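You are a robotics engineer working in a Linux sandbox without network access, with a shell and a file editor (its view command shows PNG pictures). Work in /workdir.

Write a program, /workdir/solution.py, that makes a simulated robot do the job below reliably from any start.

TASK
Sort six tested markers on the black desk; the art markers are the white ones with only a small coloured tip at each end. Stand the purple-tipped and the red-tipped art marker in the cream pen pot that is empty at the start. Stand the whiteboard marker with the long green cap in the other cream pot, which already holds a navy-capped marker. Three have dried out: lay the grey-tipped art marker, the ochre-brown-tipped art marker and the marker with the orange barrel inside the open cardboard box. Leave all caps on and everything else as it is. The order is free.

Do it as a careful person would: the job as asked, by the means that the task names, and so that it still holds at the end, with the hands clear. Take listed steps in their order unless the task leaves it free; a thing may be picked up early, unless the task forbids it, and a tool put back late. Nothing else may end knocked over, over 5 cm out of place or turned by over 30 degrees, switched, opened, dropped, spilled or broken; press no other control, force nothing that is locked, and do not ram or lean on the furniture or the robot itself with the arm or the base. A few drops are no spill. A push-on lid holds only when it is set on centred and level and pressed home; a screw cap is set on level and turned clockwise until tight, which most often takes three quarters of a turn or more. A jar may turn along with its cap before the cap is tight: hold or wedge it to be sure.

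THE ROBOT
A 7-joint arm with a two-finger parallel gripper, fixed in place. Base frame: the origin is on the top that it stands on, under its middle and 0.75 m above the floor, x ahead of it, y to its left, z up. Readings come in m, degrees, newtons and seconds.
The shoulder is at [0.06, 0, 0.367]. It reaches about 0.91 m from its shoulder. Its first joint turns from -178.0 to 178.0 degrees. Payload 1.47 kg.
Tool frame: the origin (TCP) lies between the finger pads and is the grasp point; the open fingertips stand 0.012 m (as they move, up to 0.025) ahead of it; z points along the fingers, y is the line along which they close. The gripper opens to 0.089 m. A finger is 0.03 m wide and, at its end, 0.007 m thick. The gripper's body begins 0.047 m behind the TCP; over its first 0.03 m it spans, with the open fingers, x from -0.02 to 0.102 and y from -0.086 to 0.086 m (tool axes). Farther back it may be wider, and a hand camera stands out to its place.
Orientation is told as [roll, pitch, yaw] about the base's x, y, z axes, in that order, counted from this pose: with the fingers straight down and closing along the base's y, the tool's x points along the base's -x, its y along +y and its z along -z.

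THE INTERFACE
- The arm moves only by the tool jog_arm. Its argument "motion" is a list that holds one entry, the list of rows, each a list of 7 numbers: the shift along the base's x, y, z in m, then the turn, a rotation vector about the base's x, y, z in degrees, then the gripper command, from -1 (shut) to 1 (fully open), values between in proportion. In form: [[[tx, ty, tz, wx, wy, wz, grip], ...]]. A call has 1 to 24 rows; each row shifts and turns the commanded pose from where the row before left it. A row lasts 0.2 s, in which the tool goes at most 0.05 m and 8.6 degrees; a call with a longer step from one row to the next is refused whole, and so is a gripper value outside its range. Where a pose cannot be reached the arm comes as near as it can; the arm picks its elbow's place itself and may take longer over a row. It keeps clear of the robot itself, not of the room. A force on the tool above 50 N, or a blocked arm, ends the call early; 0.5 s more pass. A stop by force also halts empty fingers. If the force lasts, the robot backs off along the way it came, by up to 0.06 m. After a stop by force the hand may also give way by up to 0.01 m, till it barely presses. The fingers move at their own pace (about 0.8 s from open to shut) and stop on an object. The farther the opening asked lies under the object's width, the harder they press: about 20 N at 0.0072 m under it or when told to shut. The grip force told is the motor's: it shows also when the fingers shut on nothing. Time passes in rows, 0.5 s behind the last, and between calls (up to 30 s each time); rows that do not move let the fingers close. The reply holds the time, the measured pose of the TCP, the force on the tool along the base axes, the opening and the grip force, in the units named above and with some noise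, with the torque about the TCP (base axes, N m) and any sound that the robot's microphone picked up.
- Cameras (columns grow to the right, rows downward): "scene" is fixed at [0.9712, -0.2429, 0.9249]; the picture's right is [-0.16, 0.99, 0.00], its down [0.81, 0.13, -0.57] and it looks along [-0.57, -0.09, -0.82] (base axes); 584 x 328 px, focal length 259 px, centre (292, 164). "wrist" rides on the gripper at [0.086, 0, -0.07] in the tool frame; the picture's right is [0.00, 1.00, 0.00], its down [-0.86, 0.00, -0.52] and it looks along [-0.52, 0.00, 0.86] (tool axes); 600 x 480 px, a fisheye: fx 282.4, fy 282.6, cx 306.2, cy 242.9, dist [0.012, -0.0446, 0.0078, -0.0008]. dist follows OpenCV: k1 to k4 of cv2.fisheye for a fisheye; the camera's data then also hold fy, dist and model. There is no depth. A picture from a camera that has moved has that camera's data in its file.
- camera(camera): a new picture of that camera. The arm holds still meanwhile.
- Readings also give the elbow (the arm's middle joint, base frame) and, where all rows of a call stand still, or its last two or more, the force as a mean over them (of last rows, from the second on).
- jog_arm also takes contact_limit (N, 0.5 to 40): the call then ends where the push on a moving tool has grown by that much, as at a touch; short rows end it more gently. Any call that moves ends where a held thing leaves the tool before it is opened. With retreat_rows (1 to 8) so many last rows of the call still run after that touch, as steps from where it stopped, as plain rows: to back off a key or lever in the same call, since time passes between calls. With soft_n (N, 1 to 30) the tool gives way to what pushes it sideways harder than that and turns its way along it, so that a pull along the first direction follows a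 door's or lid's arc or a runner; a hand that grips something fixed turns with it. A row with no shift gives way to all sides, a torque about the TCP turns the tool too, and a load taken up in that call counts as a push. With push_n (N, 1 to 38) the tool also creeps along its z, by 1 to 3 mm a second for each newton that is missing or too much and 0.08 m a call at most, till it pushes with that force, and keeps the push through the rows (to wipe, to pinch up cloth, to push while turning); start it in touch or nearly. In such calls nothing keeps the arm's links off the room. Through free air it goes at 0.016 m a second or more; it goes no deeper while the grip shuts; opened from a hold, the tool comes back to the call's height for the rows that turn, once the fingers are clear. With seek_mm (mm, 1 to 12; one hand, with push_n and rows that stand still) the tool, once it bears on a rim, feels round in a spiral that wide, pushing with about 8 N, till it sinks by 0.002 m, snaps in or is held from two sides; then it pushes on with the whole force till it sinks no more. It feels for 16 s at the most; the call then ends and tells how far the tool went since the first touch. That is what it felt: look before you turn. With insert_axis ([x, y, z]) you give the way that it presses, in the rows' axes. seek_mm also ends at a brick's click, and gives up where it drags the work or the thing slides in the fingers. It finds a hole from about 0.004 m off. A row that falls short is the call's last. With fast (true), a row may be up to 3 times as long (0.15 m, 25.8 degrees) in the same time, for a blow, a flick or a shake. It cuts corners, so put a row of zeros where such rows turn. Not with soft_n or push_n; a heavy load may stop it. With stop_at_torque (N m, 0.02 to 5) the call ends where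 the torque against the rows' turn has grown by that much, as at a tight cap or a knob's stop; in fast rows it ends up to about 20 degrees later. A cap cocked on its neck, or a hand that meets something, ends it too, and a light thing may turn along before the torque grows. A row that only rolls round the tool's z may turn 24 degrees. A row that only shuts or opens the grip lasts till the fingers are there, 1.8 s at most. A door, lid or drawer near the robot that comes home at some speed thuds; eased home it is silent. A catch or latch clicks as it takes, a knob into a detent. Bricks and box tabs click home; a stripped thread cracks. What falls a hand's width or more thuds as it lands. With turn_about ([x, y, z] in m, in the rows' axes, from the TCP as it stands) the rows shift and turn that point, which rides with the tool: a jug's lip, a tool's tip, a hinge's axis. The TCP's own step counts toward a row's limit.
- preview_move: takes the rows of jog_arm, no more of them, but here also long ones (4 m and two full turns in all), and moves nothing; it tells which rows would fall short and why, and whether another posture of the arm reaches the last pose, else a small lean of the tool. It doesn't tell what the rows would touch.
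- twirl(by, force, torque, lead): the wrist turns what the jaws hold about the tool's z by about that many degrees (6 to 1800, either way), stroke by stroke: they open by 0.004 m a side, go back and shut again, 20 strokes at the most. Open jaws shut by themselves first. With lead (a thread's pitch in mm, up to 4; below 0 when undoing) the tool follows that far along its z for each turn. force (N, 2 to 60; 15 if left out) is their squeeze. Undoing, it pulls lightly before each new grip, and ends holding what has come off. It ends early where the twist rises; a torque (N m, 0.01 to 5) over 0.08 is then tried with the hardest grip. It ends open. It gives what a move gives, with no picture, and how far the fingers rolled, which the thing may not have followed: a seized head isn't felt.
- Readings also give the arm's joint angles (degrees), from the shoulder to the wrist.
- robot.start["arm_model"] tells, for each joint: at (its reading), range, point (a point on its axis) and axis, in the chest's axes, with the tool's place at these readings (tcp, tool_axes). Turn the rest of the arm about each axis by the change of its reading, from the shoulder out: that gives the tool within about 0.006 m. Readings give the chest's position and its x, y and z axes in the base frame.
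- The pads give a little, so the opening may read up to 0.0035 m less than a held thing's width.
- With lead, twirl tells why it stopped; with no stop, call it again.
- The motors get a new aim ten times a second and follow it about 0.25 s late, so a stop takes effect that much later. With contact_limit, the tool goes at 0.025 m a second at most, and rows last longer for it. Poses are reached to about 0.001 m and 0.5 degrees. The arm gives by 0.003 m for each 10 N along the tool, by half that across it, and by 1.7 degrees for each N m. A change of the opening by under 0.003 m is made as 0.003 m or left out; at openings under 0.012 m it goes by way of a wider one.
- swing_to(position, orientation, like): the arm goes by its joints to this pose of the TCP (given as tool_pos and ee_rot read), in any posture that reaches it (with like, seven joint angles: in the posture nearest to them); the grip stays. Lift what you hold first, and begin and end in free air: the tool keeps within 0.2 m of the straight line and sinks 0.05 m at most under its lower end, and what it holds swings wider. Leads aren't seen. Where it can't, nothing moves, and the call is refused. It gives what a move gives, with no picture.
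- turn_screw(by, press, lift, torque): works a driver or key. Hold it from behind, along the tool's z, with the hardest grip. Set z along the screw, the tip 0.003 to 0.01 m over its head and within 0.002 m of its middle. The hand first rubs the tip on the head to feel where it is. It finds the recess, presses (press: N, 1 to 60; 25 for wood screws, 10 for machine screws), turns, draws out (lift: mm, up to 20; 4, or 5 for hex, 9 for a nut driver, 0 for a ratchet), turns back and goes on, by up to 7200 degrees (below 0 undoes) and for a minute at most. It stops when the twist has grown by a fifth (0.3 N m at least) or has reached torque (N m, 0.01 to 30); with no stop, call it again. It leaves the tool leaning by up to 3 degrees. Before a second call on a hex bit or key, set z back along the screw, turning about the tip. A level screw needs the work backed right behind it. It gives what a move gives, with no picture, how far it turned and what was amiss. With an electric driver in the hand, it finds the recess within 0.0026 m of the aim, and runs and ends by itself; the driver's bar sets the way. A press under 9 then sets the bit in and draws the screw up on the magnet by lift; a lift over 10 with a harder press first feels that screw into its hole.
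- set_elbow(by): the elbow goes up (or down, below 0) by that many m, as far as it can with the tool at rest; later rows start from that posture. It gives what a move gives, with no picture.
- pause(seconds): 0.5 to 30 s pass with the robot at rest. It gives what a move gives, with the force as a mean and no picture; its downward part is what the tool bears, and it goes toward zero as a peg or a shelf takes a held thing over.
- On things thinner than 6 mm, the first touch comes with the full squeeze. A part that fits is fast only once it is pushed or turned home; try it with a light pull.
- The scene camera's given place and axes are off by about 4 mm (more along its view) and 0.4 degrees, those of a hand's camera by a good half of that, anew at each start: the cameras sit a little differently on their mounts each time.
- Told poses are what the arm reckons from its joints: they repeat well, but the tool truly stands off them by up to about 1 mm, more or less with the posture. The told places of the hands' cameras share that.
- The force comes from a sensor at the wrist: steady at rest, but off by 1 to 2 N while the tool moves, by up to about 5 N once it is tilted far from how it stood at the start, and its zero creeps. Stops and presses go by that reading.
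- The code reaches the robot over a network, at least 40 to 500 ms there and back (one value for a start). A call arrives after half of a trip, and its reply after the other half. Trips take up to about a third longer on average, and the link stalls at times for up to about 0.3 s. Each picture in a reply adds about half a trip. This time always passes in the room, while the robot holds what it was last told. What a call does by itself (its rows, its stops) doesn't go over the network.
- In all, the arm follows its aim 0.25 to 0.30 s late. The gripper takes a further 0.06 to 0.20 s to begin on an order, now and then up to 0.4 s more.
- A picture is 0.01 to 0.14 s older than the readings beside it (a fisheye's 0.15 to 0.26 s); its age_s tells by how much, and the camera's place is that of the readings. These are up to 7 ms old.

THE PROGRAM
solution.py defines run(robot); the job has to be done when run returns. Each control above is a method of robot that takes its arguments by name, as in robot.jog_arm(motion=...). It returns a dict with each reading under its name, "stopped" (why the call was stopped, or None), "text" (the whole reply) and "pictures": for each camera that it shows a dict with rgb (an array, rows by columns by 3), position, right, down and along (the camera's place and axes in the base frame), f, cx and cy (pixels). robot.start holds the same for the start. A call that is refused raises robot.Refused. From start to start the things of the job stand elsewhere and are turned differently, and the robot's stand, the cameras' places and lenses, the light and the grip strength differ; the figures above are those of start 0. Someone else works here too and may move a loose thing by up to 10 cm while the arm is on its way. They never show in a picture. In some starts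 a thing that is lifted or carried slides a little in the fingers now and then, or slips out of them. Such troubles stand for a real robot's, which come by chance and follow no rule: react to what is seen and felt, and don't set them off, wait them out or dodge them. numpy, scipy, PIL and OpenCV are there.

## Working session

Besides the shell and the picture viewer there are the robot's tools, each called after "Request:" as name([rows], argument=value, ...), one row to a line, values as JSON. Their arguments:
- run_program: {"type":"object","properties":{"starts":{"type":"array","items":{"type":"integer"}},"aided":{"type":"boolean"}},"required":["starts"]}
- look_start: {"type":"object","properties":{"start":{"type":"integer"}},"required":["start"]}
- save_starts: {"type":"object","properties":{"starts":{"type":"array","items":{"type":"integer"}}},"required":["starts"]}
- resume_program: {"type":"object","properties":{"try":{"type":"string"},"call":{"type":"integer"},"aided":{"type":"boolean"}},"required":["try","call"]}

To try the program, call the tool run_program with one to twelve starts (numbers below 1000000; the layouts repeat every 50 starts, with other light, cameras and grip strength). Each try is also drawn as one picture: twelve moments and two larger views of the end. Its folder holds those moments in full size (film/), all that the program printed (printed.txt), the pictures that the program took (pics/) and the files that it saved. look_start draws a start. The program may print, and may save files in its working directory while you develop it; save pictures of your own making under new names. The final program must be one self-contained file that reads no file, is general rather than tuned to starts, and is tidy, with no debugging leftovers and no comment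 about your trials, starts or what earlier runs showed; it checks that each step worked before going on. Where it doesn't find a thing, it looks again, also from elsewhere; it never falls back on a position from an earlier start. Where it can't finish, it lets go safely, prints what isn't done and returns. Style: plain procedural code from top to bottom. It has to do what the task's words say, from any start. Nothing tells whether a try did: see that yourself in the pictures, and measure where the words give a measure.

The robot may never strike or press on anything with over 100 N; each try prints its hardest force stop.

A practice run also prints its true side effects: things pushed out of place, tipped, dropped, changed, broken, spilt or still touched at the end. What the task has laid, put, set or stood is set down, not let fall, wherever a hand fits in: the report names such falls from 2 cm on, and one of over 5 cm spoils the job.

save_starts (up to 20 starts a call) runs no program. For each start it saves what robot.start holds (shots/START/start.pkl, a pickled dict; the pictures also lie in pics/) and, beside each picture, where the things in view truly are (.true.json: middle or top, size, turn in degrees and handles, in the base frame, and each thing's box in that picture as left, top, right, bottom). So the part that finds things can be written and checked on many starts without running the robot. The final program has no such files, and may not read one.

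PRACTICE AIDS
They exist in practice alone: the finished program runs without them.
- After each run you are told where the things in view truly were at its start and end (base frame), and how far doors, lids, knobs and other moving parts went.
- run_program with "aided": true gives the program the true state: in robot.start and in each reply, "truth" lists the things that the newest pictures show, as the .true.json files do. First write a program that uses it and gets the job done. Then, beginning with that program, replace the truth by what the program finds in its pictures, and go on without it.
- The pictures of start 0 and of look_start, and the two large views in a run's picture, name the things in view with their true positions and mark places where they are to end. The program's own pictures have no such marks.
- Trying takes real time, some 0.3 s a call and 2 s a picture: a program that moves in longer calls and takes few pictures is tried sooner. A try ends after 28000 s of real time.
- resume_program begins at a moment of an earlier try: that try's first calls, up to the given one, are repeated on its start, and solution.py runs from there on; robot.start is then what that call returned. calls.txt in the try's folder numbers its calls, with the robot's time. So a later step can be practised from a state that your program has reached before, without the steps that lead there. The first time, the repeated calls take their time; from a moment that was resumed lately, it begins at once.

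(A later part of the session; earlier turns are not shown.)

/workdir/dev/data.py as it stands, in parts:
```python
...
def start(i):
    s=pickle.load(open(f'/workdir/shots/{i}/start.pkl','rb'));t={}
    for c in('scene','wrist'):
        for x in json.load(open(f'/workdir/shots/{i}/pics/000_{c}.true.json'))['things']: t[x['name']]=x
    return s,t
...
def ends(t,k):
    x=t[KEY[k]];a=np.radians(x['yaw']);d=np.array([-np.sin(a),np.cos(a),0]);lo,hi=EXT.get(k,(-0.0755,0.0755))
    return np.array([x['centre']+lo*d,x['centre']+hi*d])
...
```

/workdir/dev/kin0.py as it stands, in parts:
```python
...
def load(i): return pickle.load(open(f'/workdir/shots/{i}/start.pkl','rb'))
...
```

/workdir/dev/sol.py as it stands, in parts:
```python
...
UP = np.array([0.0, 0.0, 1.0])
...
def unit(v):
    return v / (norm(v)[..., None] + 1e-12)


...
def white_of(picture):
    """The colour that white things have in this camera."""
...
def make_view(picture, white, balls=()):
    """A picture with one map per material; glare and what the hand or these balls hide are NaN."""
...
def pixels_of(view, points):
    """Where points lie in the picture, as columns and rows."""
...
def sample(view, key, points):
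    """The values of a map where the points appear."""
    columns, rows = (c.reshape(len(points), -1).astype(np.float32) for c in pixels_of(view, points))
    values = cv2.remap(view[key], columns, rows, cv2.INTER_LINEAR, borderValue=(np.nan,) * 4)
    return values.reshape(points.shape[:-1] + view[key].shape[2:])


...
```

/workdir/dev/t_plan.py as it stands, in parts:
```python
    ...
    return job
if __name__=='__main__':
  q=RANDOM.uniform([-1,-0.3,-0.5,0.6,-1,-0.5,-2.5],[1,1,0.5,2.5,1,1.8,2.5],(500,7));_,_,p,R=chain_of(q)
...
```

View /workdir/runs/007_start2/film.png

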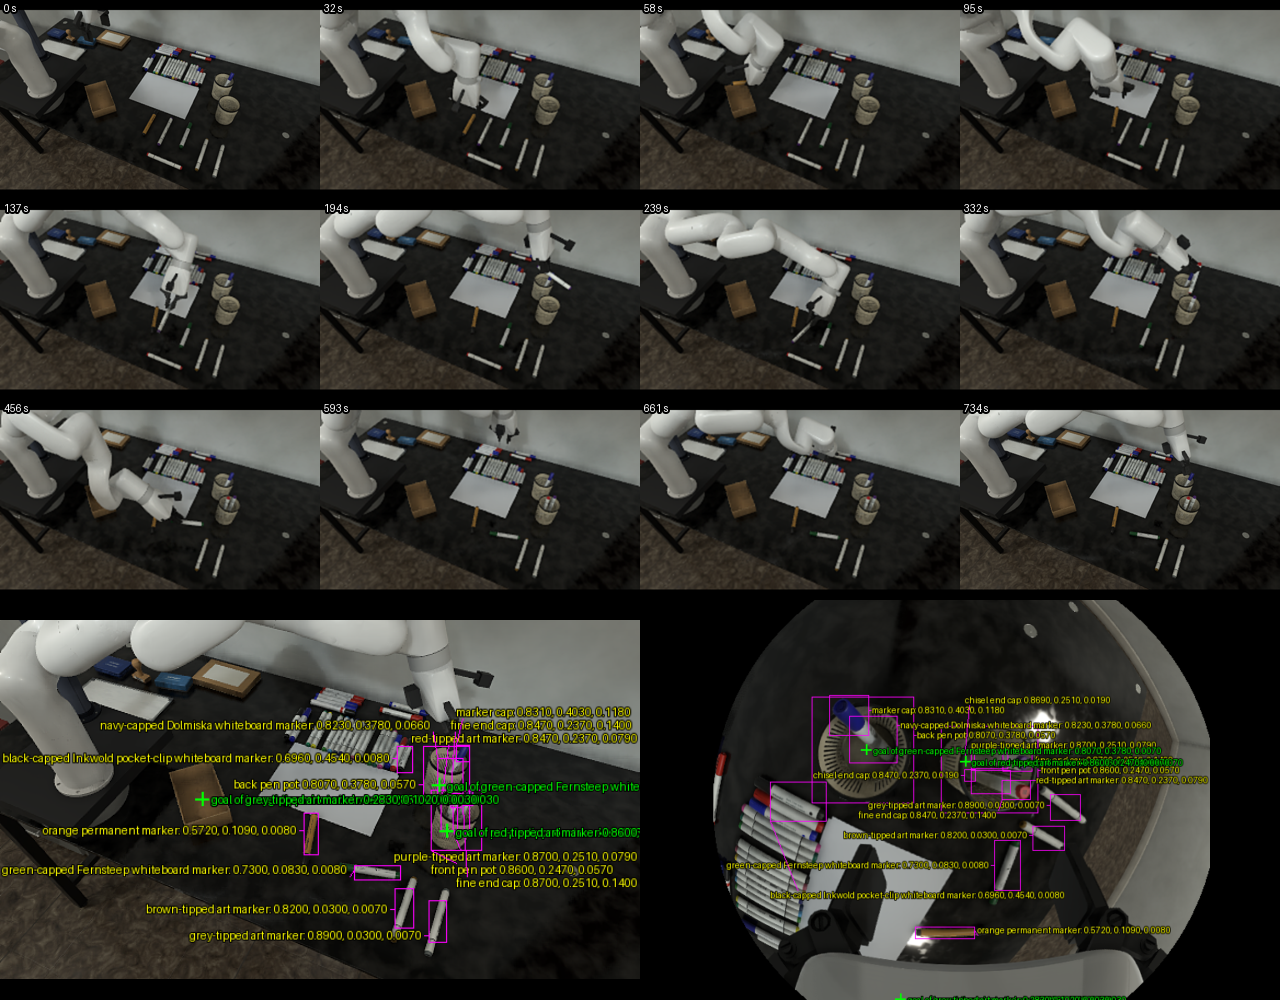

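```bash
cd /workdir; grep -v -e "marker_in" -e "note_marker" runs/007_start2/printed.txt | sed -n 105,330p | cut -c1-170; head -70 runs/007_start2/calls.txt | cut -c1-260 | sed -n 38,62p
```

```text
 60  78.3    > look_at
 61  78.3     swing [ 0.585 -0.017  0.252] [-11.  18.  -0. 108.  29.  62. -59.] w 0.0156  
 63  81.8     picture 16 wrist
 63  81.8    > look_at
 64  81.8     swing [0.552 0.128 0.265] [  6.  11.   9. 114.  -5.  55. -75.] w 0.0156  
 66  85.2     picture 17 wrist
 66  85.2   < find_markers False 
 66  85.2  < sort_marker orange False 
 66  85.2  > sort_marker orange
 66  85.2   < plan_grip orange box (-1, [0.17, 0.072, -0.006], 1.640) 
 66  85.2   > pick_up orange
 66  85.2    > hover_over orange
 67  85.2     jog [0.552 0.128 0.266] [  7.  11.   9. 114.  -5.  55. -74.] w 0.0317 F [0.1 0.1 0.3]  
 67  85.2     SOUND heard: thud
 68  89.6     swing [0.558 0.084 0.139] [ -4.  23.  11. 122.  10.  34. -92.] w 0.0317  
 70  91.9     picture 18 wrist
 70  91.9    < hover_over orange False 
 70  91.9   < pick_up orange False 
 70  91.9   > find_markers
 70  91.9    > look_at
 71  91.9     jog [0.558 0.083 0.139] [ -4.  23.  11. 122.  10.  34. -92.] w 0.0889 F [0.3 0.2 0. ]  
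 72  93.5     swing [0.585 0.049 0.264] [ -12.   18.   11.  105.   17.   62. -113.] w 0.0889  
 74  96.0     picture 19 wrist
 74  96.0   < find_markers True 
 74  96.0  < sort_marker orange False 
 74  96.0  > sort_marker orange
 74  96.0   < plan_grip orange box (-1, [0.169, 0.074, 0.003], 1.654) 
 74  96.0   > pick_up orange
 74  96.0    > hover_over orange
 75  96.0     jog [0.585 0.049 0.263] [ -12.   18.   11.  105.   17.   63. -113.] w 0.0319 F [-0.2  0.1  0.1]  
 76 100.5     swing [0.57  0.104 0.139] [ 24.  26. -10. 117.  -9.  37.  98.] w 0.0319  
 78 106.5     picture 20 wrist
 78 106.5    < hover_over orange False 
 78 106.5   < pick_up orange False 
 78 106.5   > find_markers
 78 106.5    > look_at
 79 106.5     jog [0.57  0.104 0.139] [ 23.  26. -10. 117.  -9.  37.  98.] w 0.0884 F [0.1 0.4 0.3]  
 80 108.1     swing [0.553 0.181 0.264] [ 36.  18. -10. 106. -17.  62. 112.] w 0.0884  
 82 110.6     picture 21 wrist
 82 110.6   < find_markers True 
 82 110.6  < sort_marker orange False 
 82 110.6  > sort_marker orange
 82 110.6   < plan_grip orange box (-1, [0.17, 0.073, 0.003], 1.657) 
 82 110.6   > pick_up orange
 82 110.6    > hover_over orange
 83 110.6     jog [0.552 0.182 0.265] [ 36.  18. -10. 106. -17.  63. 112.] w 0.0319 F [0.  0.1 0.4]  
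 84 115.5     swing [0.571 0.105 0.138] [ 24.  26. -10. 117.  -9.  38.  98.] w 0.0319  
 86 118.0     picture 22 wrist
 86 118.0    < hover_over orange False 
 86 118.0   < pick_up orange False 
 86 118.0   > find_markers
 86 118.0    > look_at
 87 118.0     jog [0.571 0.105 0.138] [ 24.  26. -10. 117.  -9.  38.  98.] w 0.0889 F [0.2 0.4 0.6]  
 88 120.0     swing [0.55  0.181 0.264] [ 37.  16. -10. 108. -18.  61. 110.] w 0.0889  
 90 122.5     picture 23 wrist
 90 122.5   < find_markers True 
 90 122.5  < sort_marker orange False 
 90 122.5  > sort_marker purple
 90 122.5   < plan_grip purple empty pot (1, [0.677, 0.024, -0.0], 0.095) 
 90 122.5   > pick_up purple
 90 122.5    > hover_over purple
 91 122.5     jog [0.55  0.181 0.264] [ 37.  16. -10. 108. -18.  61. 110.] w 0.0319 F [0.4 0.2 0.7]  
 92 127.2     swing [0.639 0.123 0.14 ] [ 38.  52. -20.  79. -21.  69. 124.] w 0.0319  
 94 129.7     picture 24 wrist
 94 129.7    < hover_over purple True 
 95 129.7    jog [0.639 0.124 0.071] [ 38.  59. -19.  78. -21.  63. 127.] w 0.0319 F [0.3 0.  0.3]  
 96 131.1    jog [0.637 0.125 0.03 ] [ 37.  64. -19.  76. -20.  61. 128.] w 0.0319 F [0.3 0.3 0.8]  
 97 133.5    jog [0.637 0.125 0.03 ] [ 37.  64. -19.  76. -20.  61. 128.] w 0.0147 F [0.2 0.  0.9]  
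 98 134.7    jog [0.638 0.124 0.14 ] [ 39.  51. -20.  80. -21.  68. 124.] w 0.0147 F [-0.2  0.1  0.1]  
100 137.4    picture 25 wrist
100 137.4     < held_in purple ([[0.089, 0.0, 0.097], [-0.031, 0.0, 0.005]], 0.963) 
100 137.4    < note_held 0.003 ERR mm [-0.4 -0.1  1.2] yaw -1.7 tilt 91/90
100 137.4   < pick_up purple True 
100 137.4   > put_down empty pot
100 137.4    > look_at
101 137.4     swing [0.801 0.242 0.302] [ 20.  57.   2.  42. -12.  62.  32.] w 0.0147  
103 141.4     picture 26 wrist
103 141.4    < note_container empty pot True ERR mm [ 3.7 -8.5]
103 141.4    < plan_rest purple empty pot ([0.014, 0.007, 1.936, 0.0, 0.015, 0.008], 0.029) 
104 141.4    REFUSED swing_to it found no way there; nothing moved
104 141.4    > look_at
105 141.4     swing [0.826 0.174 0.291] [ 5. 60. 10. 40.  8. 60.  1.] w 0.0147  
107 146.1     picture 27 wrist
107 146.1    < note_container empty pot True ERR mm [ 0.7 -2.2]
107 146.1    < plan_rest purple empty pot ([0.012, 0.01, 1.947, 0.0, 0.013, 0.011], 0.030) 
108 146.1    REFUSED swing_to it found no way there; nothing moved
108 146.1    > look_at
109 146.1     swing [0.792 0.283 0.288] [ 29.  60. -10.  40. -10.  61.  -4.] w 0.0147  
111 150.0     picture 28 wrist
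111 150.0    < note_container empty pot True ERR mm [-1.7 -3.4]
111 150.0    < plan_rest purple empty pot ([0.006, 0.011, 1.804, 0.0, 0.008, 0.01], 0.031) 
112 150.0    REFUSED swing_to it found no way there; nothing moved
112 150.0    > look_at
113 150.0     swing [0.758 0.199 0.282] [14. 33.  2. 94.  4. 20. 30.] w 0.0147  
115 155.3     picture 29 wrist
115 155.3    < note_container empty pot True ERR mm [-0.7 -3.4]
115 155.3    < plan_rest purple empty pot ([0.013, -0.006, 1.782, 0.0, 0.014, -0.007], 0.030) 
116 155.3    REFUSED swing_to it found no way there; nothing moved
116 155.3   < put_down empty pot False 
116 155.3   > put_down desk
116 155.3    < plan_rest purple desk ([-0.0, 0.0, -0.295, 0.0, 0.05], 0.032) 
117 155.3    swing [0.655 0.121 0.13 ] [ 27.  66. -12.  50. -17.  90. 130.] w 0.0147  
119 162.4    picture 30 wrist
119 162.4     < held_in purple ([[0.089, 0.0, 0.097], [-0.031, 0.0, 0.005]], 0.946) 
119 162.4    < note_held 0.000 ERR mm [ 0.6 -0.1  1.3] yaw -0.7 tilt 90/88
120 162.4    jog [0.654 0.12  0.12 ] [ 28.  67. -12.  51. -17.  89. 130.] w 0.0147 F [0.5 0.7 0. ]  
121 163.6    jog [0.654 0.12  0.03 ] [ 27.  78. -12.  45. -16.  83. 133.] w 0.0147 F [0.1 0.1 0.3] STOP stopped in row 18: the force on the tool changed by as much as was
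123 169.2    picture 31 wrist
124 169.2    jog [0.654 0.12  0.03 ] [ 26.  78. -12.  45. -16.  83. 132.] w 0.0216 F [ 0.7  0.4 -0.1]  
125 170.3    jog [0.654 0.12  0.13 ] [ 28.  66. -13.  52. -16.  89. 130.] w 0.0216 F [-0.2  0.3  0.2]  
125 171.7   < put_down desk True 
125 171.7   > find_markers
125 171.7    > look_at
126 171.7     jog [0.654 0.12  0.13 ] [ 28.  66. -13.  52. -16.  89. 130.] w 0.0889 F [0.2 0.5 0.2]  
127 173.2     swing [0.673 0.115 0.264] [ 20.  51.  -8.  52.  -6.  92. 140.] w 0.0889  
129 175.4     picture 32 wrist
129 175.4   < find_markers True 
129 175.4  < sort_marker purple False 
129 175.4  > sort_marker purple
129 175.4   < plan_grip purple empty pot (-1, [0.711, 0.027, 0.0], 0.073) 
129 175.4   > pick_up purple
129 175.4    > hover_over purple
130 175.4     jog [0.673 0.115 0.263] [ 20.  51.  -8.  51.  -6.  93. 140.] w 0.0323 F [ 0.   0.2 -0.1]  
131 180.4     swing [0.651 0.118 0.14 ] [ 26.  63.  -5.  54. -26.  90. 135.] w 0.0323  
133 182.7     picture 33 wrist
133 182.7    < hover_over purple True 
134 182.7    jog [0.651 0.119 0.071] [ 26.  71.  -5.  52. -26.  85. 137.] w 0.0323 F [0.  0.3 0.6]  
135 184.1    jog [0.65  0.119 0.029] [ 26.  78.  -6.  46. -25.  85. 138.] w 0.0323 F [-0.1  0.3  1.1]  
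136 186.5    jog [0.65  0.119 0.029] [ 26.  78.  -6.  46. -25.  85. 138.] w 0.0147 F [0.3 0.3 1.3]  
137 187.7    jog [0.65  0.119 0.139] [ 27.  64.  -6.  54. -25.  90. 135.] w 0.0147 F [-0.3  1.  -0.1]  
139 190.4    picture 34 wrist
139 190.4     < held_in purple ([[-0.032, 0.0, 0.002], [0.085, 0.0, 0.098]], 0.919) 
139 190.4    < note_held 0.003 ERR mm [-0.3  0.2  1.4] yaw -1.1 tilt 89/90
139 190.4   < pick_up purple True 
139 190.4   > put_down empty pot
139 190.4    > look_at
140 190.4     swing [0.797 0.251 0.299] [ 22.  57.  -1.  41. -10.  62.  33.] w 0.0147  
142 194.6     picture 35 wrist
142 194.6    < note_container empty pot True ERR mm [-1.2 -4.2]
142 194.6    < plan_rest purple empty pot ([0.011, 0.011, 1.954, 0.0, 0.012, 0.012], 0.027) 
143 194.6    REFUSED swing_to it found no way there; nothing moved
143 194.6    > look_at
144 194.6     swing [0.824 0.175 0.294] [ 4. 59. 11. 42.  9. 60. -2.] w 0.0147  
146 198.7     picture 36 wrist
146 198.7    < note_container empty pot True ERR mm [ 0.  -3.4]
146 198.7    < plan_rest purple empty pot ([0.009, 0.01, 1.956, 0.0, 0.01, 0.011], 0.027) 
147 198.7    REFUSED swing_to it found no way there; nothing moved
147 198.7    > look_at
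148 198.7     swing [0.788 0.284 0.289] [ 31.  60. -12.  40.  -9.  62.   1.] w 0.0147  
150 202.6     picture 37 wrist
150 202.6    < note_container empty pot True ERR mm [ 1.  -2.4]
150 202.6    < plan_rest purple empty pot ([0.016, -0.001, 1.779, 0.0, 0.017, -0.002], 0.027) 
151 202.6    REFUSED swing_to it found no way there; nothing moved
151 202.6    > look_at
152 202.6     swing [0.761 0.2   0.284] [15. 33.  0. 92.  5. 20. 30.] w 0.0147  
154 207.1     picture 38 wrist
154 207.1    < note_container empty pot True ERR mm [-0.4 -3.6]
154 207.1    < plan_rest purple empty pot ([0.007, 0.009, 1.793, 0.0, 0.008, 0.008], 0.027) 
155 207.1    REFUSED swing_to it found no way there; nothing moved
155 207.1   < put_down empty pot False 
155 207.1   > put_down desk
155 207.1    < plan_rest purple desk ([0.001, -0.001, -0.059, 0.0, -0.0], 0.037) 
156 207.1    swing [0.652 0.116 0.128] [ 30.  66. -16.  52. -15.  89. 133.] w 0.0147  
158 214.2    picture 39 wrist
158 214.2     < held_in purple ([[-0.032, 0.0, 0.002], [0.084, 0.0, 0.098]], 0.925) 
158 214.2    < note_held 0.001 ERR mm [ 0.6 -0.2  1.3] yaw -0.4 tilt 90/88
159 214.2    jog [0.652 0.116 0.119] [ 30.  68. -16.  50. -15.  90. 133.] w 0.0147 F [0.3 0.5 0.3]  
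160 215.4    jog [0.652 0.116 0.03 ] [ 28.  80. -15.  42. -14.  86. 136.] w 0.0147 F [0.  0.5 0.6]  
162 220.8    picture 40 wrist
163 220.8    jog [0.652 0.116 0.03 ] [ 28.  80. -15.  43. -14.  85. 136.] w 0.0216 F [0.2 0.5 0.2]  
164 222.0    jog [0.652 0.116 0.128] [ 30.  67. -16.  52. -15.  89. 133.] w 0.0216 F [-0.1  0.4  0.6]  
164 223.4   < put_down desk True 
164 223.4   > find_markers
164 223.4    > look_at
165 223.4     jog [0.652 0.116 0.129] [ 30.  67. -16.  51. -15.  89. 133.] w 0.0889 F [0.  0.4 0.3]  
166 225.0     swing [0.666 0.114 0.261] [ 21.  47.  -9.  59.  -6.  88. 136.] w 0.0889  
168 227.3     picture 41 wrist
168 227.3   < find_markers True 
168 227.3  < sort_marker purple False 
168 227.3  > sort_marker purple
168 227.3   < plan_grip purple empty pot (-1, [0.694, 0.023, -0.0], 0.077) 
168 227.3   > pick_up purple
168 227.3    > hover_over purple
169 227.3     jog [0.666 0.114 0.262] [ 21.  47. -10.  58.  -6.  89. 136.] w 0.0319 F [0.  0.2 0.3]  
170 232.1     swing [0.652 0.119 0.14 ] [ 29.  65. -13.  51. -18.  91. 133.] w 0.0319  
172 234.3     picture 42 wrist
172 234.3    < hover_over purple True 
173 234.3    jog [0.652 0.12  0.071] [ 28.  73. -13.  48. -17.  86. 136.] w 0.0319 F [0.3 0.  0.8]  
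174 235.7    jog [0.652 0.12  0.029] [ 28.  80. -13.  42. -16.  86. 136.] w 0.0319 F [-0.1 -0.1  0.5]  
175 238.1    jog [0.652 0.12  0.029] [ 28.  80. -13.  42. -16.  86. 136.] w 0.0147 F [0.1 0.  0.4]  
176 239.3    jog [0.652 0.121 0.14 ] [ 30.  66. -14.  51. -17.  91. 133.] w 0.0147 F [0.3 0.2 0. ]  
178 242.2    picture 43 wrist
178 242.2     < held_in purple ([[-0.029, 0.0, 0.005], [0.089, 0.0, 0.099]], 0.938) 
178 242.2    < note_held 0.002 ERR mm [-0.1  0.4  0.8] yaw -0.8 tilt 89/90
178 242.2   < pick_up purple True 
178 242.2   > put_down empty pot
178 242.2    > look_at
179 242.2     swing [0.798 0.241 0.303] [ 18.  56.   3.  43. -10.  62.  19.] w 0.0147  
181 246.7     picture 44 wrist
181 246.7    < note_container empty pot True ERR mm [-1.3 -2.2]
181 246.7    < plan_rest purple empty pot ([0.009, 0.006, 1.949, 0.0, 0.009, 0.007], 0.028) 
182 246.7    REFUSED swing_to it found no way there; nothing moved
182 246.7    > look_at
183 246.7     swing [0.826 0.18  0.283] [ 5. 60. 11. 41.  9. 60. -2.] w 0.0147  
185 250.7     picture 45 wrist
185 250.7    < note_container empty pot True ERR mm [ 0.6 -3.5]
185 250.7    < plan_rest purple empty pot ([0.014, 0.008, 1.95, 0.0, 0.015, 0.01], 0.027) 
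186 250.7    REFUSED swing_to it found no way there; nothing moved
186 250.7    > look_at
187 250.7     swing [0.789 0.287 0.287] [ 32.  60. -14.  40.  -9.  61.   0.] w 0.0147  
189 254.6     picture 46 wrist
189 254.6    < note_container empty pot True ERR mm [-0.3 -2.3]
189 254.6    < plan_rest purple empty pot ([0.007, 0.013, 1.959, 0.0, 0.008, 0.014], 0.028) 
190 254.6    REFUSED swing_to it found no way there; nothing moved
190 254.6    > look_at
191 254.6     swing [0.76  0.201 0.285] [16. 33.  0. 92.  5. 21. 31.] w 0.0147  
193 259.0     picture 47 wrist
193 259.0    < note_container empty pot True ERR mm [ 0.2 -3.9]
193 259.0    < plan_rest purple empty pot ([0.006, 0.006, 1.948, 0.0, 0.007, 0.007], 0.028) 
194 259.0    swing [0.848 0.244 0.316] [ 19.  48.  -2.  72.  19.   9. 159.] w 0.0147  
196 265.8    picture 48 wrist
196 265.8     < held_in purple ([[-0.031, 0.0, 0.004], [0.088, 0.0, 0.098]], 0.853) 
196 265.8    < note_held 0.002 ERR mm [-0.6 -1.3  2.9] yaw 25.4 tilt 179/1
197 265.8    jog [0.846 0.244 0.297] [ 18.  49.   1.  74.  20.   6. 157.] w 0.0147 F [ 0.7 -0.3  0.7]  
198 267.0    jog [0.847 0.242 0.136] [ 13.  69.  10.  67.  21.  -7. 149.] w 0.0147 F [0.2 0.5 1. ]  
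200 275.2    picture 49 wrist
38 52.9 s pause
39 53.0 s camera
40 55.7 s swing_to
41 56.7 s pause
42 56.8 s camera
43 63.7 s swing_to
44 64.8 s pause
45 64.8 s camera
46 67.5 s swing_to
47 68.5 s pause
48 68.6 s camera
49 70.0 s pause
50 70.1 s camera
51 77.2 s swing_to
52 78.3 s pause
53 78.3 s camera
54 80.7 s swing_to
55 81.8 s pause
56 81.8 s camera
57 84.2 s swing_to
58 85.2 s pause
59 85.3 s camera
60 89.6 s jog_arm
61 90.8 s swing_to
62 91.9 s pause
```

```bash
cd /workdir; cat > dev/show.py <<'E'
import sys,pickle,glob,cv2,numpy as np
def log(run): return pickle.load(open(glob.glob(f'/workdir/runs/{int(run):03d}_*/log.pkl')[0],'rb'))
def sheet(ims,out='/workdir/view/a.png',cols=4,scale=0.8):
    ims=[cv2.resize(cv2.copyMakeBorder(i,0,max(0,480-i.shape[0]),0,max(0,600-i.shape[1]),0),None,fx=scale,fy=scale,interpolation=cv2.INTER_AREA) for i in ims]
    while len(ims)%cols: ims.append(np.zeros_like(ims[0]))
    cv2.imwrite(out,np.vstack([np.hstack(ims[k:k+cols]) for k in range(0,len(ims),cols)])[:,:,::-1])
def label(im,t):
    im=im.copy();cv2.putText(im,t,(5,20),0,0.6,(255,255,0),2);return im
if __name__=='__main__':
    ims=[];C={}
    for a in sys.argv[1:]:
        if ':' in a: r,a=a.split(':');L=C.setdefault(r,None) or log(r);C[r]=L
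        e=L[int(a)];ims.append(label(e['picture']['rgb'],r+':'+a+' '+' '.join(e['stack'][-1])))
    sheet(ims,cols=3 if len(ims)<=6 else 4,scale=1 if len(ims)<=6 else 0.8)
E
python3 dev/show.py 7:1 2 3 4 9 10 13 14
```

```text
(no output)
```

View /workdir/view/a.png

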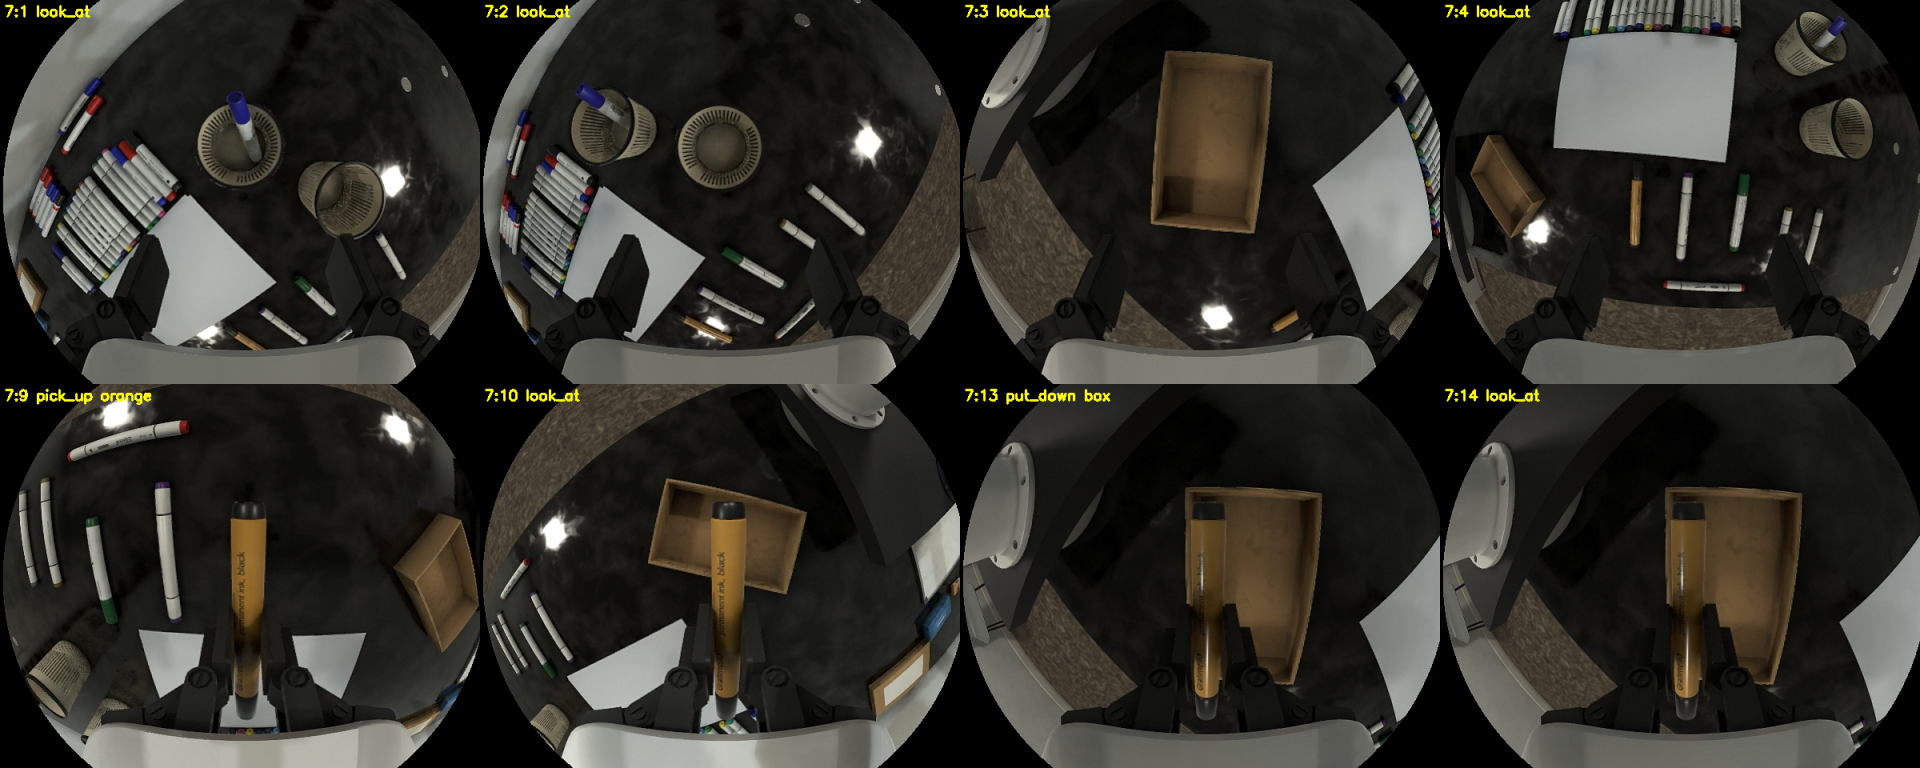

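```bash
cd /workdir; grep -v -e "marker_in" -e "note_marker" runs/007_start2/printed.txt | sed -n 330,560p | grep -v -e "look_at" -e "jog.*w 0.088" | cut -c1-150 | grep -n -e picture -e "check_goal" -e "note_cont" -e "put_down" | head -90 | awk '{$1="";$2="";print}' | tr '\n' ';' | cut -c1-4000
```

```text
  picture 49 wrist;  < put_down empty pot True;  > check_goal empty pot purple;  picture 50 wrist;  < note_container empty pot False ERR mm [ 0.2 -3.9];  < check_goal empty pot purple False;  picture 51 wrist;  picture 52 wrist;  picture 53 wrist;  picture 54 wrist;  picture 55 wrist;  > put_down empty pot;  picture 56 wrist;  < note_container empty pot True ERR mm [-3.1 -2.7];  picture 57 wrist;  < note_container empty pot True ERR mm [ 1. -3.5];  picture 58 wrist;  < note_container empty pot True ERR mm [-1.9 -2.8];  picture 59 wrist;  < note_container empty pot True ERR mm [-0.5 -3.5];  picture 60 wrist;  picture 61 wrist;  < put_down empty pot True;  > check_goal empty pot red;  picture 62 wrist;  < note_container empty pot False ERR mm [-0.5 -3.5];  < check_goal empty pot red False;  picture 63 wrist;  picture 64 wrist;  picture 65 wrist;  picture 66 wrist;  picture 67 wrist;  > put_down navy pot;  picture 68 wrist;  < note_container navy pot True ERR mm [-0.9 -9.5];  picture 69 wrist;  < note_container navy pot True ERR mm [-1.4 -3.8];  picture 70 wrist;  < note_container navy pot True ERR mm [ 1.5 -2.3];  picture 71 wrist;  < note_container navy pot False ERR mm [ 1.5 -2.3];  < put_down navy pot False;  > put_down desk;  picture 72 wrist;  picture 73 wrist;  < put_down desk True;  picture 74 wrist;  picture 75 wrist;  picture 76 wrist;  > put_down navy pot;  picture 77 wrist;  < note_container navy pot True ERR mm [-7. -6.3];  picture 78 wrist;  < note_container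 navy pot True ERR mm [-0.8 -4.2];  picture 79 wrist;  < note_container navy pot True ERR mm [ 2. -3.];  picture 80 wrist;  < note_container navy pot True ERR mm [-0.1 -3.6];  < put_down navy pot False;  > put_down desk;  picture 81 wrist;  picture 82 wrist;  < put_down desk True;  picture 83 wrist;  picture 84 wrist;  picture 85 wrist;
```

```bash
cd /workdir; python3 dev/show.py 7:47 48 49 50 51 52 53 121
```

```text
(no output)
```

View /workdir/view/a.png

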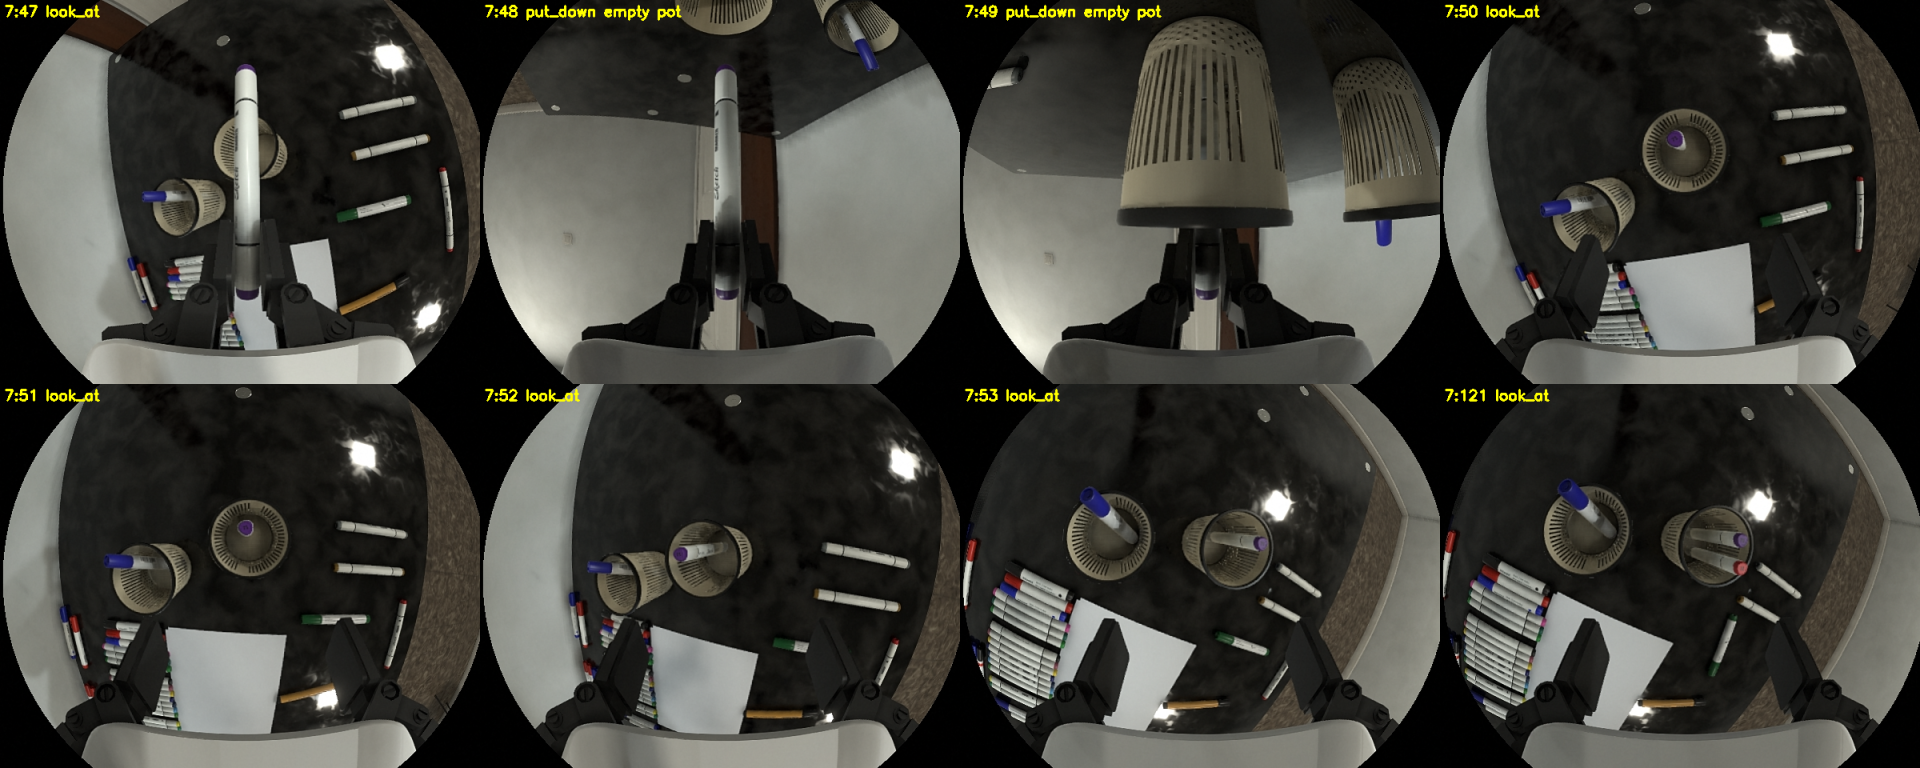

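```bash
cd /workdir; cat > dev/t_a.py <<'E'
import sys;sys.path.insert(0,'/workdir/dev')
from sol import *;import data,show
L=show.log(7)
for k in (9,50,121):
    print(k);
    for t in L[k]['truth']: print('   ',{a:b for a,b in t.items() if a not in('box',)})
ims=[]
for k in (1,52,49,13):
    e=L[k];v=make_view(e['picture'],e['job']['white'])
    ims+= [e['picture']['rgb'],(np.nan_to_num(np.dstack([v['card'],v['cream'],v['orange']]),nan=0.3).clip(0,1)*255).astype(np.uint8)]
show.sheet(ims)
# orange marker strips
rows=[]
def strip(p,e,W):
    v=make_view(p,W);a=unit(e[1]-e[0]);s=np.cross(UP,a)
    P=e.mean(0)+np.arange(-0.11,0.11,0.0005)[None,:,None]*a+np.arange(-0.025,0.025,0.0005)[:,None,None]*s
    im=np.nan_to_num(sample(v,'rgb',P),nan=0.5);return (im.clip(0,1)**0.6*255).astype(np.uint8)
s,t=data.start(2)
for k in (4,5,6,7,8): rows.append(strip(L[k]['picture'],data.ends(t,'orange'),L[k]['job']['white']))
for i in range(40):
    s,t=data.start(i);p=s['pictures']['wrist'];e=data.ends(t,'orange');c,r=pixels_of(p,e)
    if (r<400).all() and (r>10).all() and (np.hypot(c-300,r-240)<280).all(): rows.append(strip(p,e,white_of(p)))
while len(rows)%4:rows.append(rows[0]*0)
cv2.imwrite('view/b.png',np.vstack([np.hstack(rows[k:k+4]) for k in range(0,len(rows),4)])[:,:,::-1])
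E
python3 dev/t_a.py | cut -c1-200
```

```text
9
    {'name': 'purple-tipped art marker', 'centre': [0.64, 0.07, 0.007], 'size': [0.015, 0.014, 0.134], 'yaw': 0.0, 'tilt': 90, 'foot_top_z': [0.0, 0.014]}
    {'name': 'front pen pot', 'centre': [0.86, 0.247, 0.057], 'size': [0.091, 0.091, 0.113], 'yaw': 159.0, 'tilt': 0, 'foot_top_z': [0.0, 0.113]}
    {'name': 'green-capped Fernsteep whiteboard marker', 'centre': [0.73, 0.082, 0.008], 'size': [0.016, 0.016, 0.122], 'yaw': 0.0, 'tilt': 90, 'foot_top_z': [0.0, 0.016]}
    {'name': 'back pen pot', 'centre': [0.807, 0.378, 0.057], 'size': [0.091, 0.091, 0.113], 'yaw': 20.0, 'tilt': 0, 'foot_top_z': [0.0, 0.113]}
    {'name': 'brown-tipped art marker', 'centre': [0.82, 0.03, 0.007], 'size': [0.015, 0.014, 0.134], 'yaw': 0.0, 'tilt': 90, 'foot_top_z': [0.0, 0.014]}
    {'name': 'cardboard box', 'top': [0.283, 0.102, 0.003], 'size': [0.166, 0.096], 'yaw': 137.0}
    {'name': 'orange permanent marker', 'centre': [0.558, 0.083, 0.118], 'size': [0.016, 0.016, 0.141], 'yaw': 0.0, 'tilt': 90, 'foot_top_z': [0.11, 0.126]}
    {'name': 'grey-tipped art marker', 'centre': [0.89, 0.03, 0.007], 'size': [0.015, 0.014, 0.134], 'yaw': 0.0, 'tilt': 90, 'foot_top_z': [0.0, 0.014]}
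    {'name': 'red-tipped art marker', 'centre': [0.69, -0.06, 0.007], 'size': [0.015, 0.014, 0.134], 'yaw': 90.0, 'tilt': 90, 'foot_top_z': [0.0, 0.014]}
    {'name': 'marker cap', 'centre': [0.558, 0.143, 0.118], 'size': [0.016, 0.016, 0.03], 'yaw': 0.0, 'tilt': 90, 'foot_top_z': [0.11, 0.126]}
    {'name': 'fine end cap', 'centre': [0.64, 0.13, 0.007], 'size': [0.015, 0.014, 0.031], 'yaw': 0.0, 'tilt': 90, 'foot_top_z': [0.0, 0.014]}
    {'name': 'chisel end cap', 'centre': [0.64, 0.01, 0.007], 'size': [0.015, 0.014, 0.031], 'yaw': 180.0, 'tilt': 90, 'foot_top_z': [0.0, 0.014]}
    {'name': 'fine end cap', 'centre': [0.63, -0.06, 0.007], 'size': [0.015, 0.014, 0.031], 'yaw': 90.0, 'tilt': 90, 'foot_top_z': [0.0, 0.014]}
    {'name': 'marker cap', 'centre': [0.73, 0.136, 0.008], 'size': [0.016, 0.016, 0.034], 'yaw': 0.0, 'tilt': 90, 'foot_top_z': [0.0, 0.016]}
    {'name': 'spare paper sheet', 'centre': [0.55, 0.275, 0.0], 'corners': [[0.701, 0.378, 0.0], [0.404, 0.383, 0.0], [0.4, 0.173, 0.0], [0.697, 0.168, 0.0]], 'top_z': 0.0, 'own_corners': [[0.4, 0.173
    {'name': 'paper sheet', 'centre': [0.548, 0.278, 0.001], 'corners': [[0.696, 0.383, 0.002], [0.399, 0.383, 0.001], [0.4, 0.173, 0.0], [0.697, 0.174, 0.002]], 'top_z': 0.002, 'own_corners': [[0.4, 
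50
    {'name': 'purple-tipped art marker', 'centre': [0.869, 0.251, 0.079], 'size': [0.015, 0.014, 0.134], 'yaw': -67.0, 'tilt': 0, 'foot_top_z': [0.012, 0.147]}
    {'name': 'front pen pot', 'centre': [0.86, 0.247, 0.057], 'size': [0.091, 0.091, 0.113], 'yaw': 159.0, 'tilt': 0, 'foot_top_z': [0.0, 0.113]}
    {'name': 'green-capped Fernsteep whiteboard marker', 'centre': [0.73, 0.082, 0.008], 'size': [0.016, 0.016, 0.122], 'yaw': 0.0, 'tilt': 90, 'foot_top_z': [0.0, 0.016]}
    {'name': 'back pen pot', 'centre': [0.807, 0.378, 0.057], 'size': [0.091, 0.091, 0.113], 'yaw': 20.0, 'tilt': 0, 'foot_top_z': [0.0, 0.113]}
    {'name': 'brown-tipped art marker', 'centre': [0.82, 0.03, 0.007], 'size': [0.015, 0.014, 0.134], 'yaw': 0.0, 'tilt': 90, 'foot_top_z': [0.0, 0.014]}
    {'name': 'cardboard box', 'top': [0.283, 0.102, 0.003], 'size': [0.166, 0.096], 'yaw': 137.0}
    {'name': 'orange permanent marker', 'centre': [0.572, 0.109, 0.008], 'size': [0.016, 0.016, 0.141], 'yaw': -165.0, 'tilt': 90, 'foot_top_z': [-0.002, 0.018]}
    {'name': 'grey-tipped art marker', 'centre': [0.89, 0.03, 0.007], 'size': [0.015, 0.014, 0.134], 'yaw': 0.0, 'tilt': 90, 'foot_top_z': [0.0, 0.014]}
    {'name': 'red-tipped art marker', 'centre': [0.69, -0.06, 0.007], 'size': [0.015, 0.014, 0.134], 'yaw': 90.0, 'tilt': 90, 'foot_top_z': [0.0, 0.014]}
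    {'name': 'fine end cap', 'centre': [0.87, 0.251, 0.14], 'size': [0.015, 0.014, 0.031], 'yaw': -67.0, 'tilt': 0, 'foot_top_z': [0.124, 0.155]}
    {'name': 'marker cap', 'centre': [0.831, 0.403, 0.118], 'size': [0.017, 0.017, 0.036], 'yaw': 0.0, 'tilt': 27, 'foot_top_z': [0.097, 0.139]}
    {'name': 'navy-capped Dolmiska whiteboard marker', 'centre': [0.823, 0.378, 0.066], 'size': [0.017, 0.017, 0.131], 'yaw': 0.0, 'tilt': 27, 'foot_top_z': [0.002, 0.129]}
    {'name': 'chisel end cap', 'centre': [0.869, 0.251, 0.019], 'size': [0.015, 0.014, 0.031], 'yaw': 113.0, 'tilt': 180, 'foot_top_z': [0.004, 0.035]}
    {'name': 'marker cap', 'centre': [0.73, 0.136, 0.008], 'size': [0.016, 0.016, 0.034], 'yaw': 0.0, 'tilt': 90, 'foot_top_z': [0.0, 0.016]}
    {'name': 'fine end cap', 'centre': [0.82, 0.09, 0.007], 'size': [0.015, 0.014, 0.031], 'yaw': 0.0, 'tilt': 90, 'foot_top_z': [0.0, 0.014]}
    {'name': 'fine end cap', 'centre': [0.89, 0.09, 0.007], 'size': [0.015, 0.014, 0.031], 'yaw': 0.0, 'tilt': 90, 'foot_top_z': [0.0, 0.014]}
121
    {'name': 'purple-tipped art marker', 'centre': [0.87, 0.251, 0.079], 'size': [0.015, 0.014, 0.134], 'yaw': -67.0, 'tilt': 0, 'foot_top_z': [0.012, 0.147]}
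    {'name': 'front pen pot', 'centre': [0.86, 0.247, 0.057], 'size': [0.091, 0.091, 0.113], 'yaw': 159.0, 'tilt': 0, 'foot_top_z': [0.0, 0.113]}
    {'name': 'green-capped Fernsteep whiteboard marker', 'centre': [0.73, 0.083, 0.008], 'size': [0.016, 0.016, 0.122], 'yaw': 103.0, 'tilt': 90, 'foot_top_z': [-0.002, 0.019]}
    {'name': 'back pen pot', 'centre': [0.807, 0.378, 0.057], 'size': [0.091, 0.091, 0.113], 'yaw': 20.0, 'tilt': 0, 'foot_top_z': [0.0, 0.113]}
    {'name': 'brown-tipped art marker', 'centre': [0.82, 0.03, 0.007], 'size': [0.015, 0.014, 0.134], 'yaw': 0.0, 'tilt': 90, 'foot_top_z': [0.0, 0.014]}
    {'name': 'cardboard box', 'top': [0.283, 0.102, 0.003], 'size': [0.166, 0.096], 'yaw': 137.0}
    {'name': 'orange permanent marker', 'centre': [0.572, 0.109, 0.008], 'size': [0.016, 0.016, 0.141], 'yaw': -165.0, 'tilt': 90, 'foot_top_z': [-0.002, 0.018]}
    {'name': 'grey-tipped art marker', 'centre': [0.89, 0.03, 0.007], 'size': [0.015, 0.014, 0.134], 'yaw': 0.0, 'tilt': 90, 'foot_top_z': [0.0, 0.014]}
    {'name': 'red-tipped art marker', 'centre': [0.847, 0.237, 0.079], 'size': [0.015, 0.014, 0.134], 'yaw': -67.0, 'tilt': 0, 'foot_top_z': [0.012, 0.147]}
    {'name': 'fine end cap', 'centre': [0.847, 0.237, 0.14], 'size': [0.015, 0.014, 0.031], 'yaw': -67.0, 'tilt': 0, 'foot_top_z': [0.124, 0.155]}
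    {'name': 'fine end cap', 'centre': [0.87, 0.251, 0.14], 'size': [0.015, 0.014, 0.031], 'yaw': -67.0, 'tilt': 0, 'foot_top_z': [0.124, 0.155]}
    {'name': 'marker cap', 'centre': [0.831, 0.403, 0.118], 'size': [0.017, 0.017, 0.036], 'yaw': 0.0, 'tilt': 27, 'foot_top_z': [0.097, 0.139]}
    {'name': 'navy-capped Dolmiska whiteboard marker', 'centre': [0.823, 0.378, 0.066], 'size': [0.017, 0.017, 0.131], 'yaw': 0.0, 'tilt': 27, 'foot_top_z': [0.002, 0.129]}
    {'name': 'chisel end cap', 'centre': [0.847, 0.237, 0.019], 'size': [0.015, 0.014, 0.031], 'yaw': 113.0, 'tilt': 180, 'foot_top_z': [0.004, 0.035]}
    {'name': 'chisel end cap', 'centre': [0.869, 0.251, 0.019], 'size': [0.015, 0.014, 0.031], 'yaw': 113.0, 'tilt': 180, 'foot_top_z': [0.004, 0.035]}
    {'name': 'black-capped Inkwold pocket-clip whiteboard marker', 'centre': [0.696, 0.454, 0.008], 'size': [0.016, 0.016, 0.116], 'yaw': 1.0, 'tilt': 90, 'foot_top_z': [0.0, 0.016]}
```

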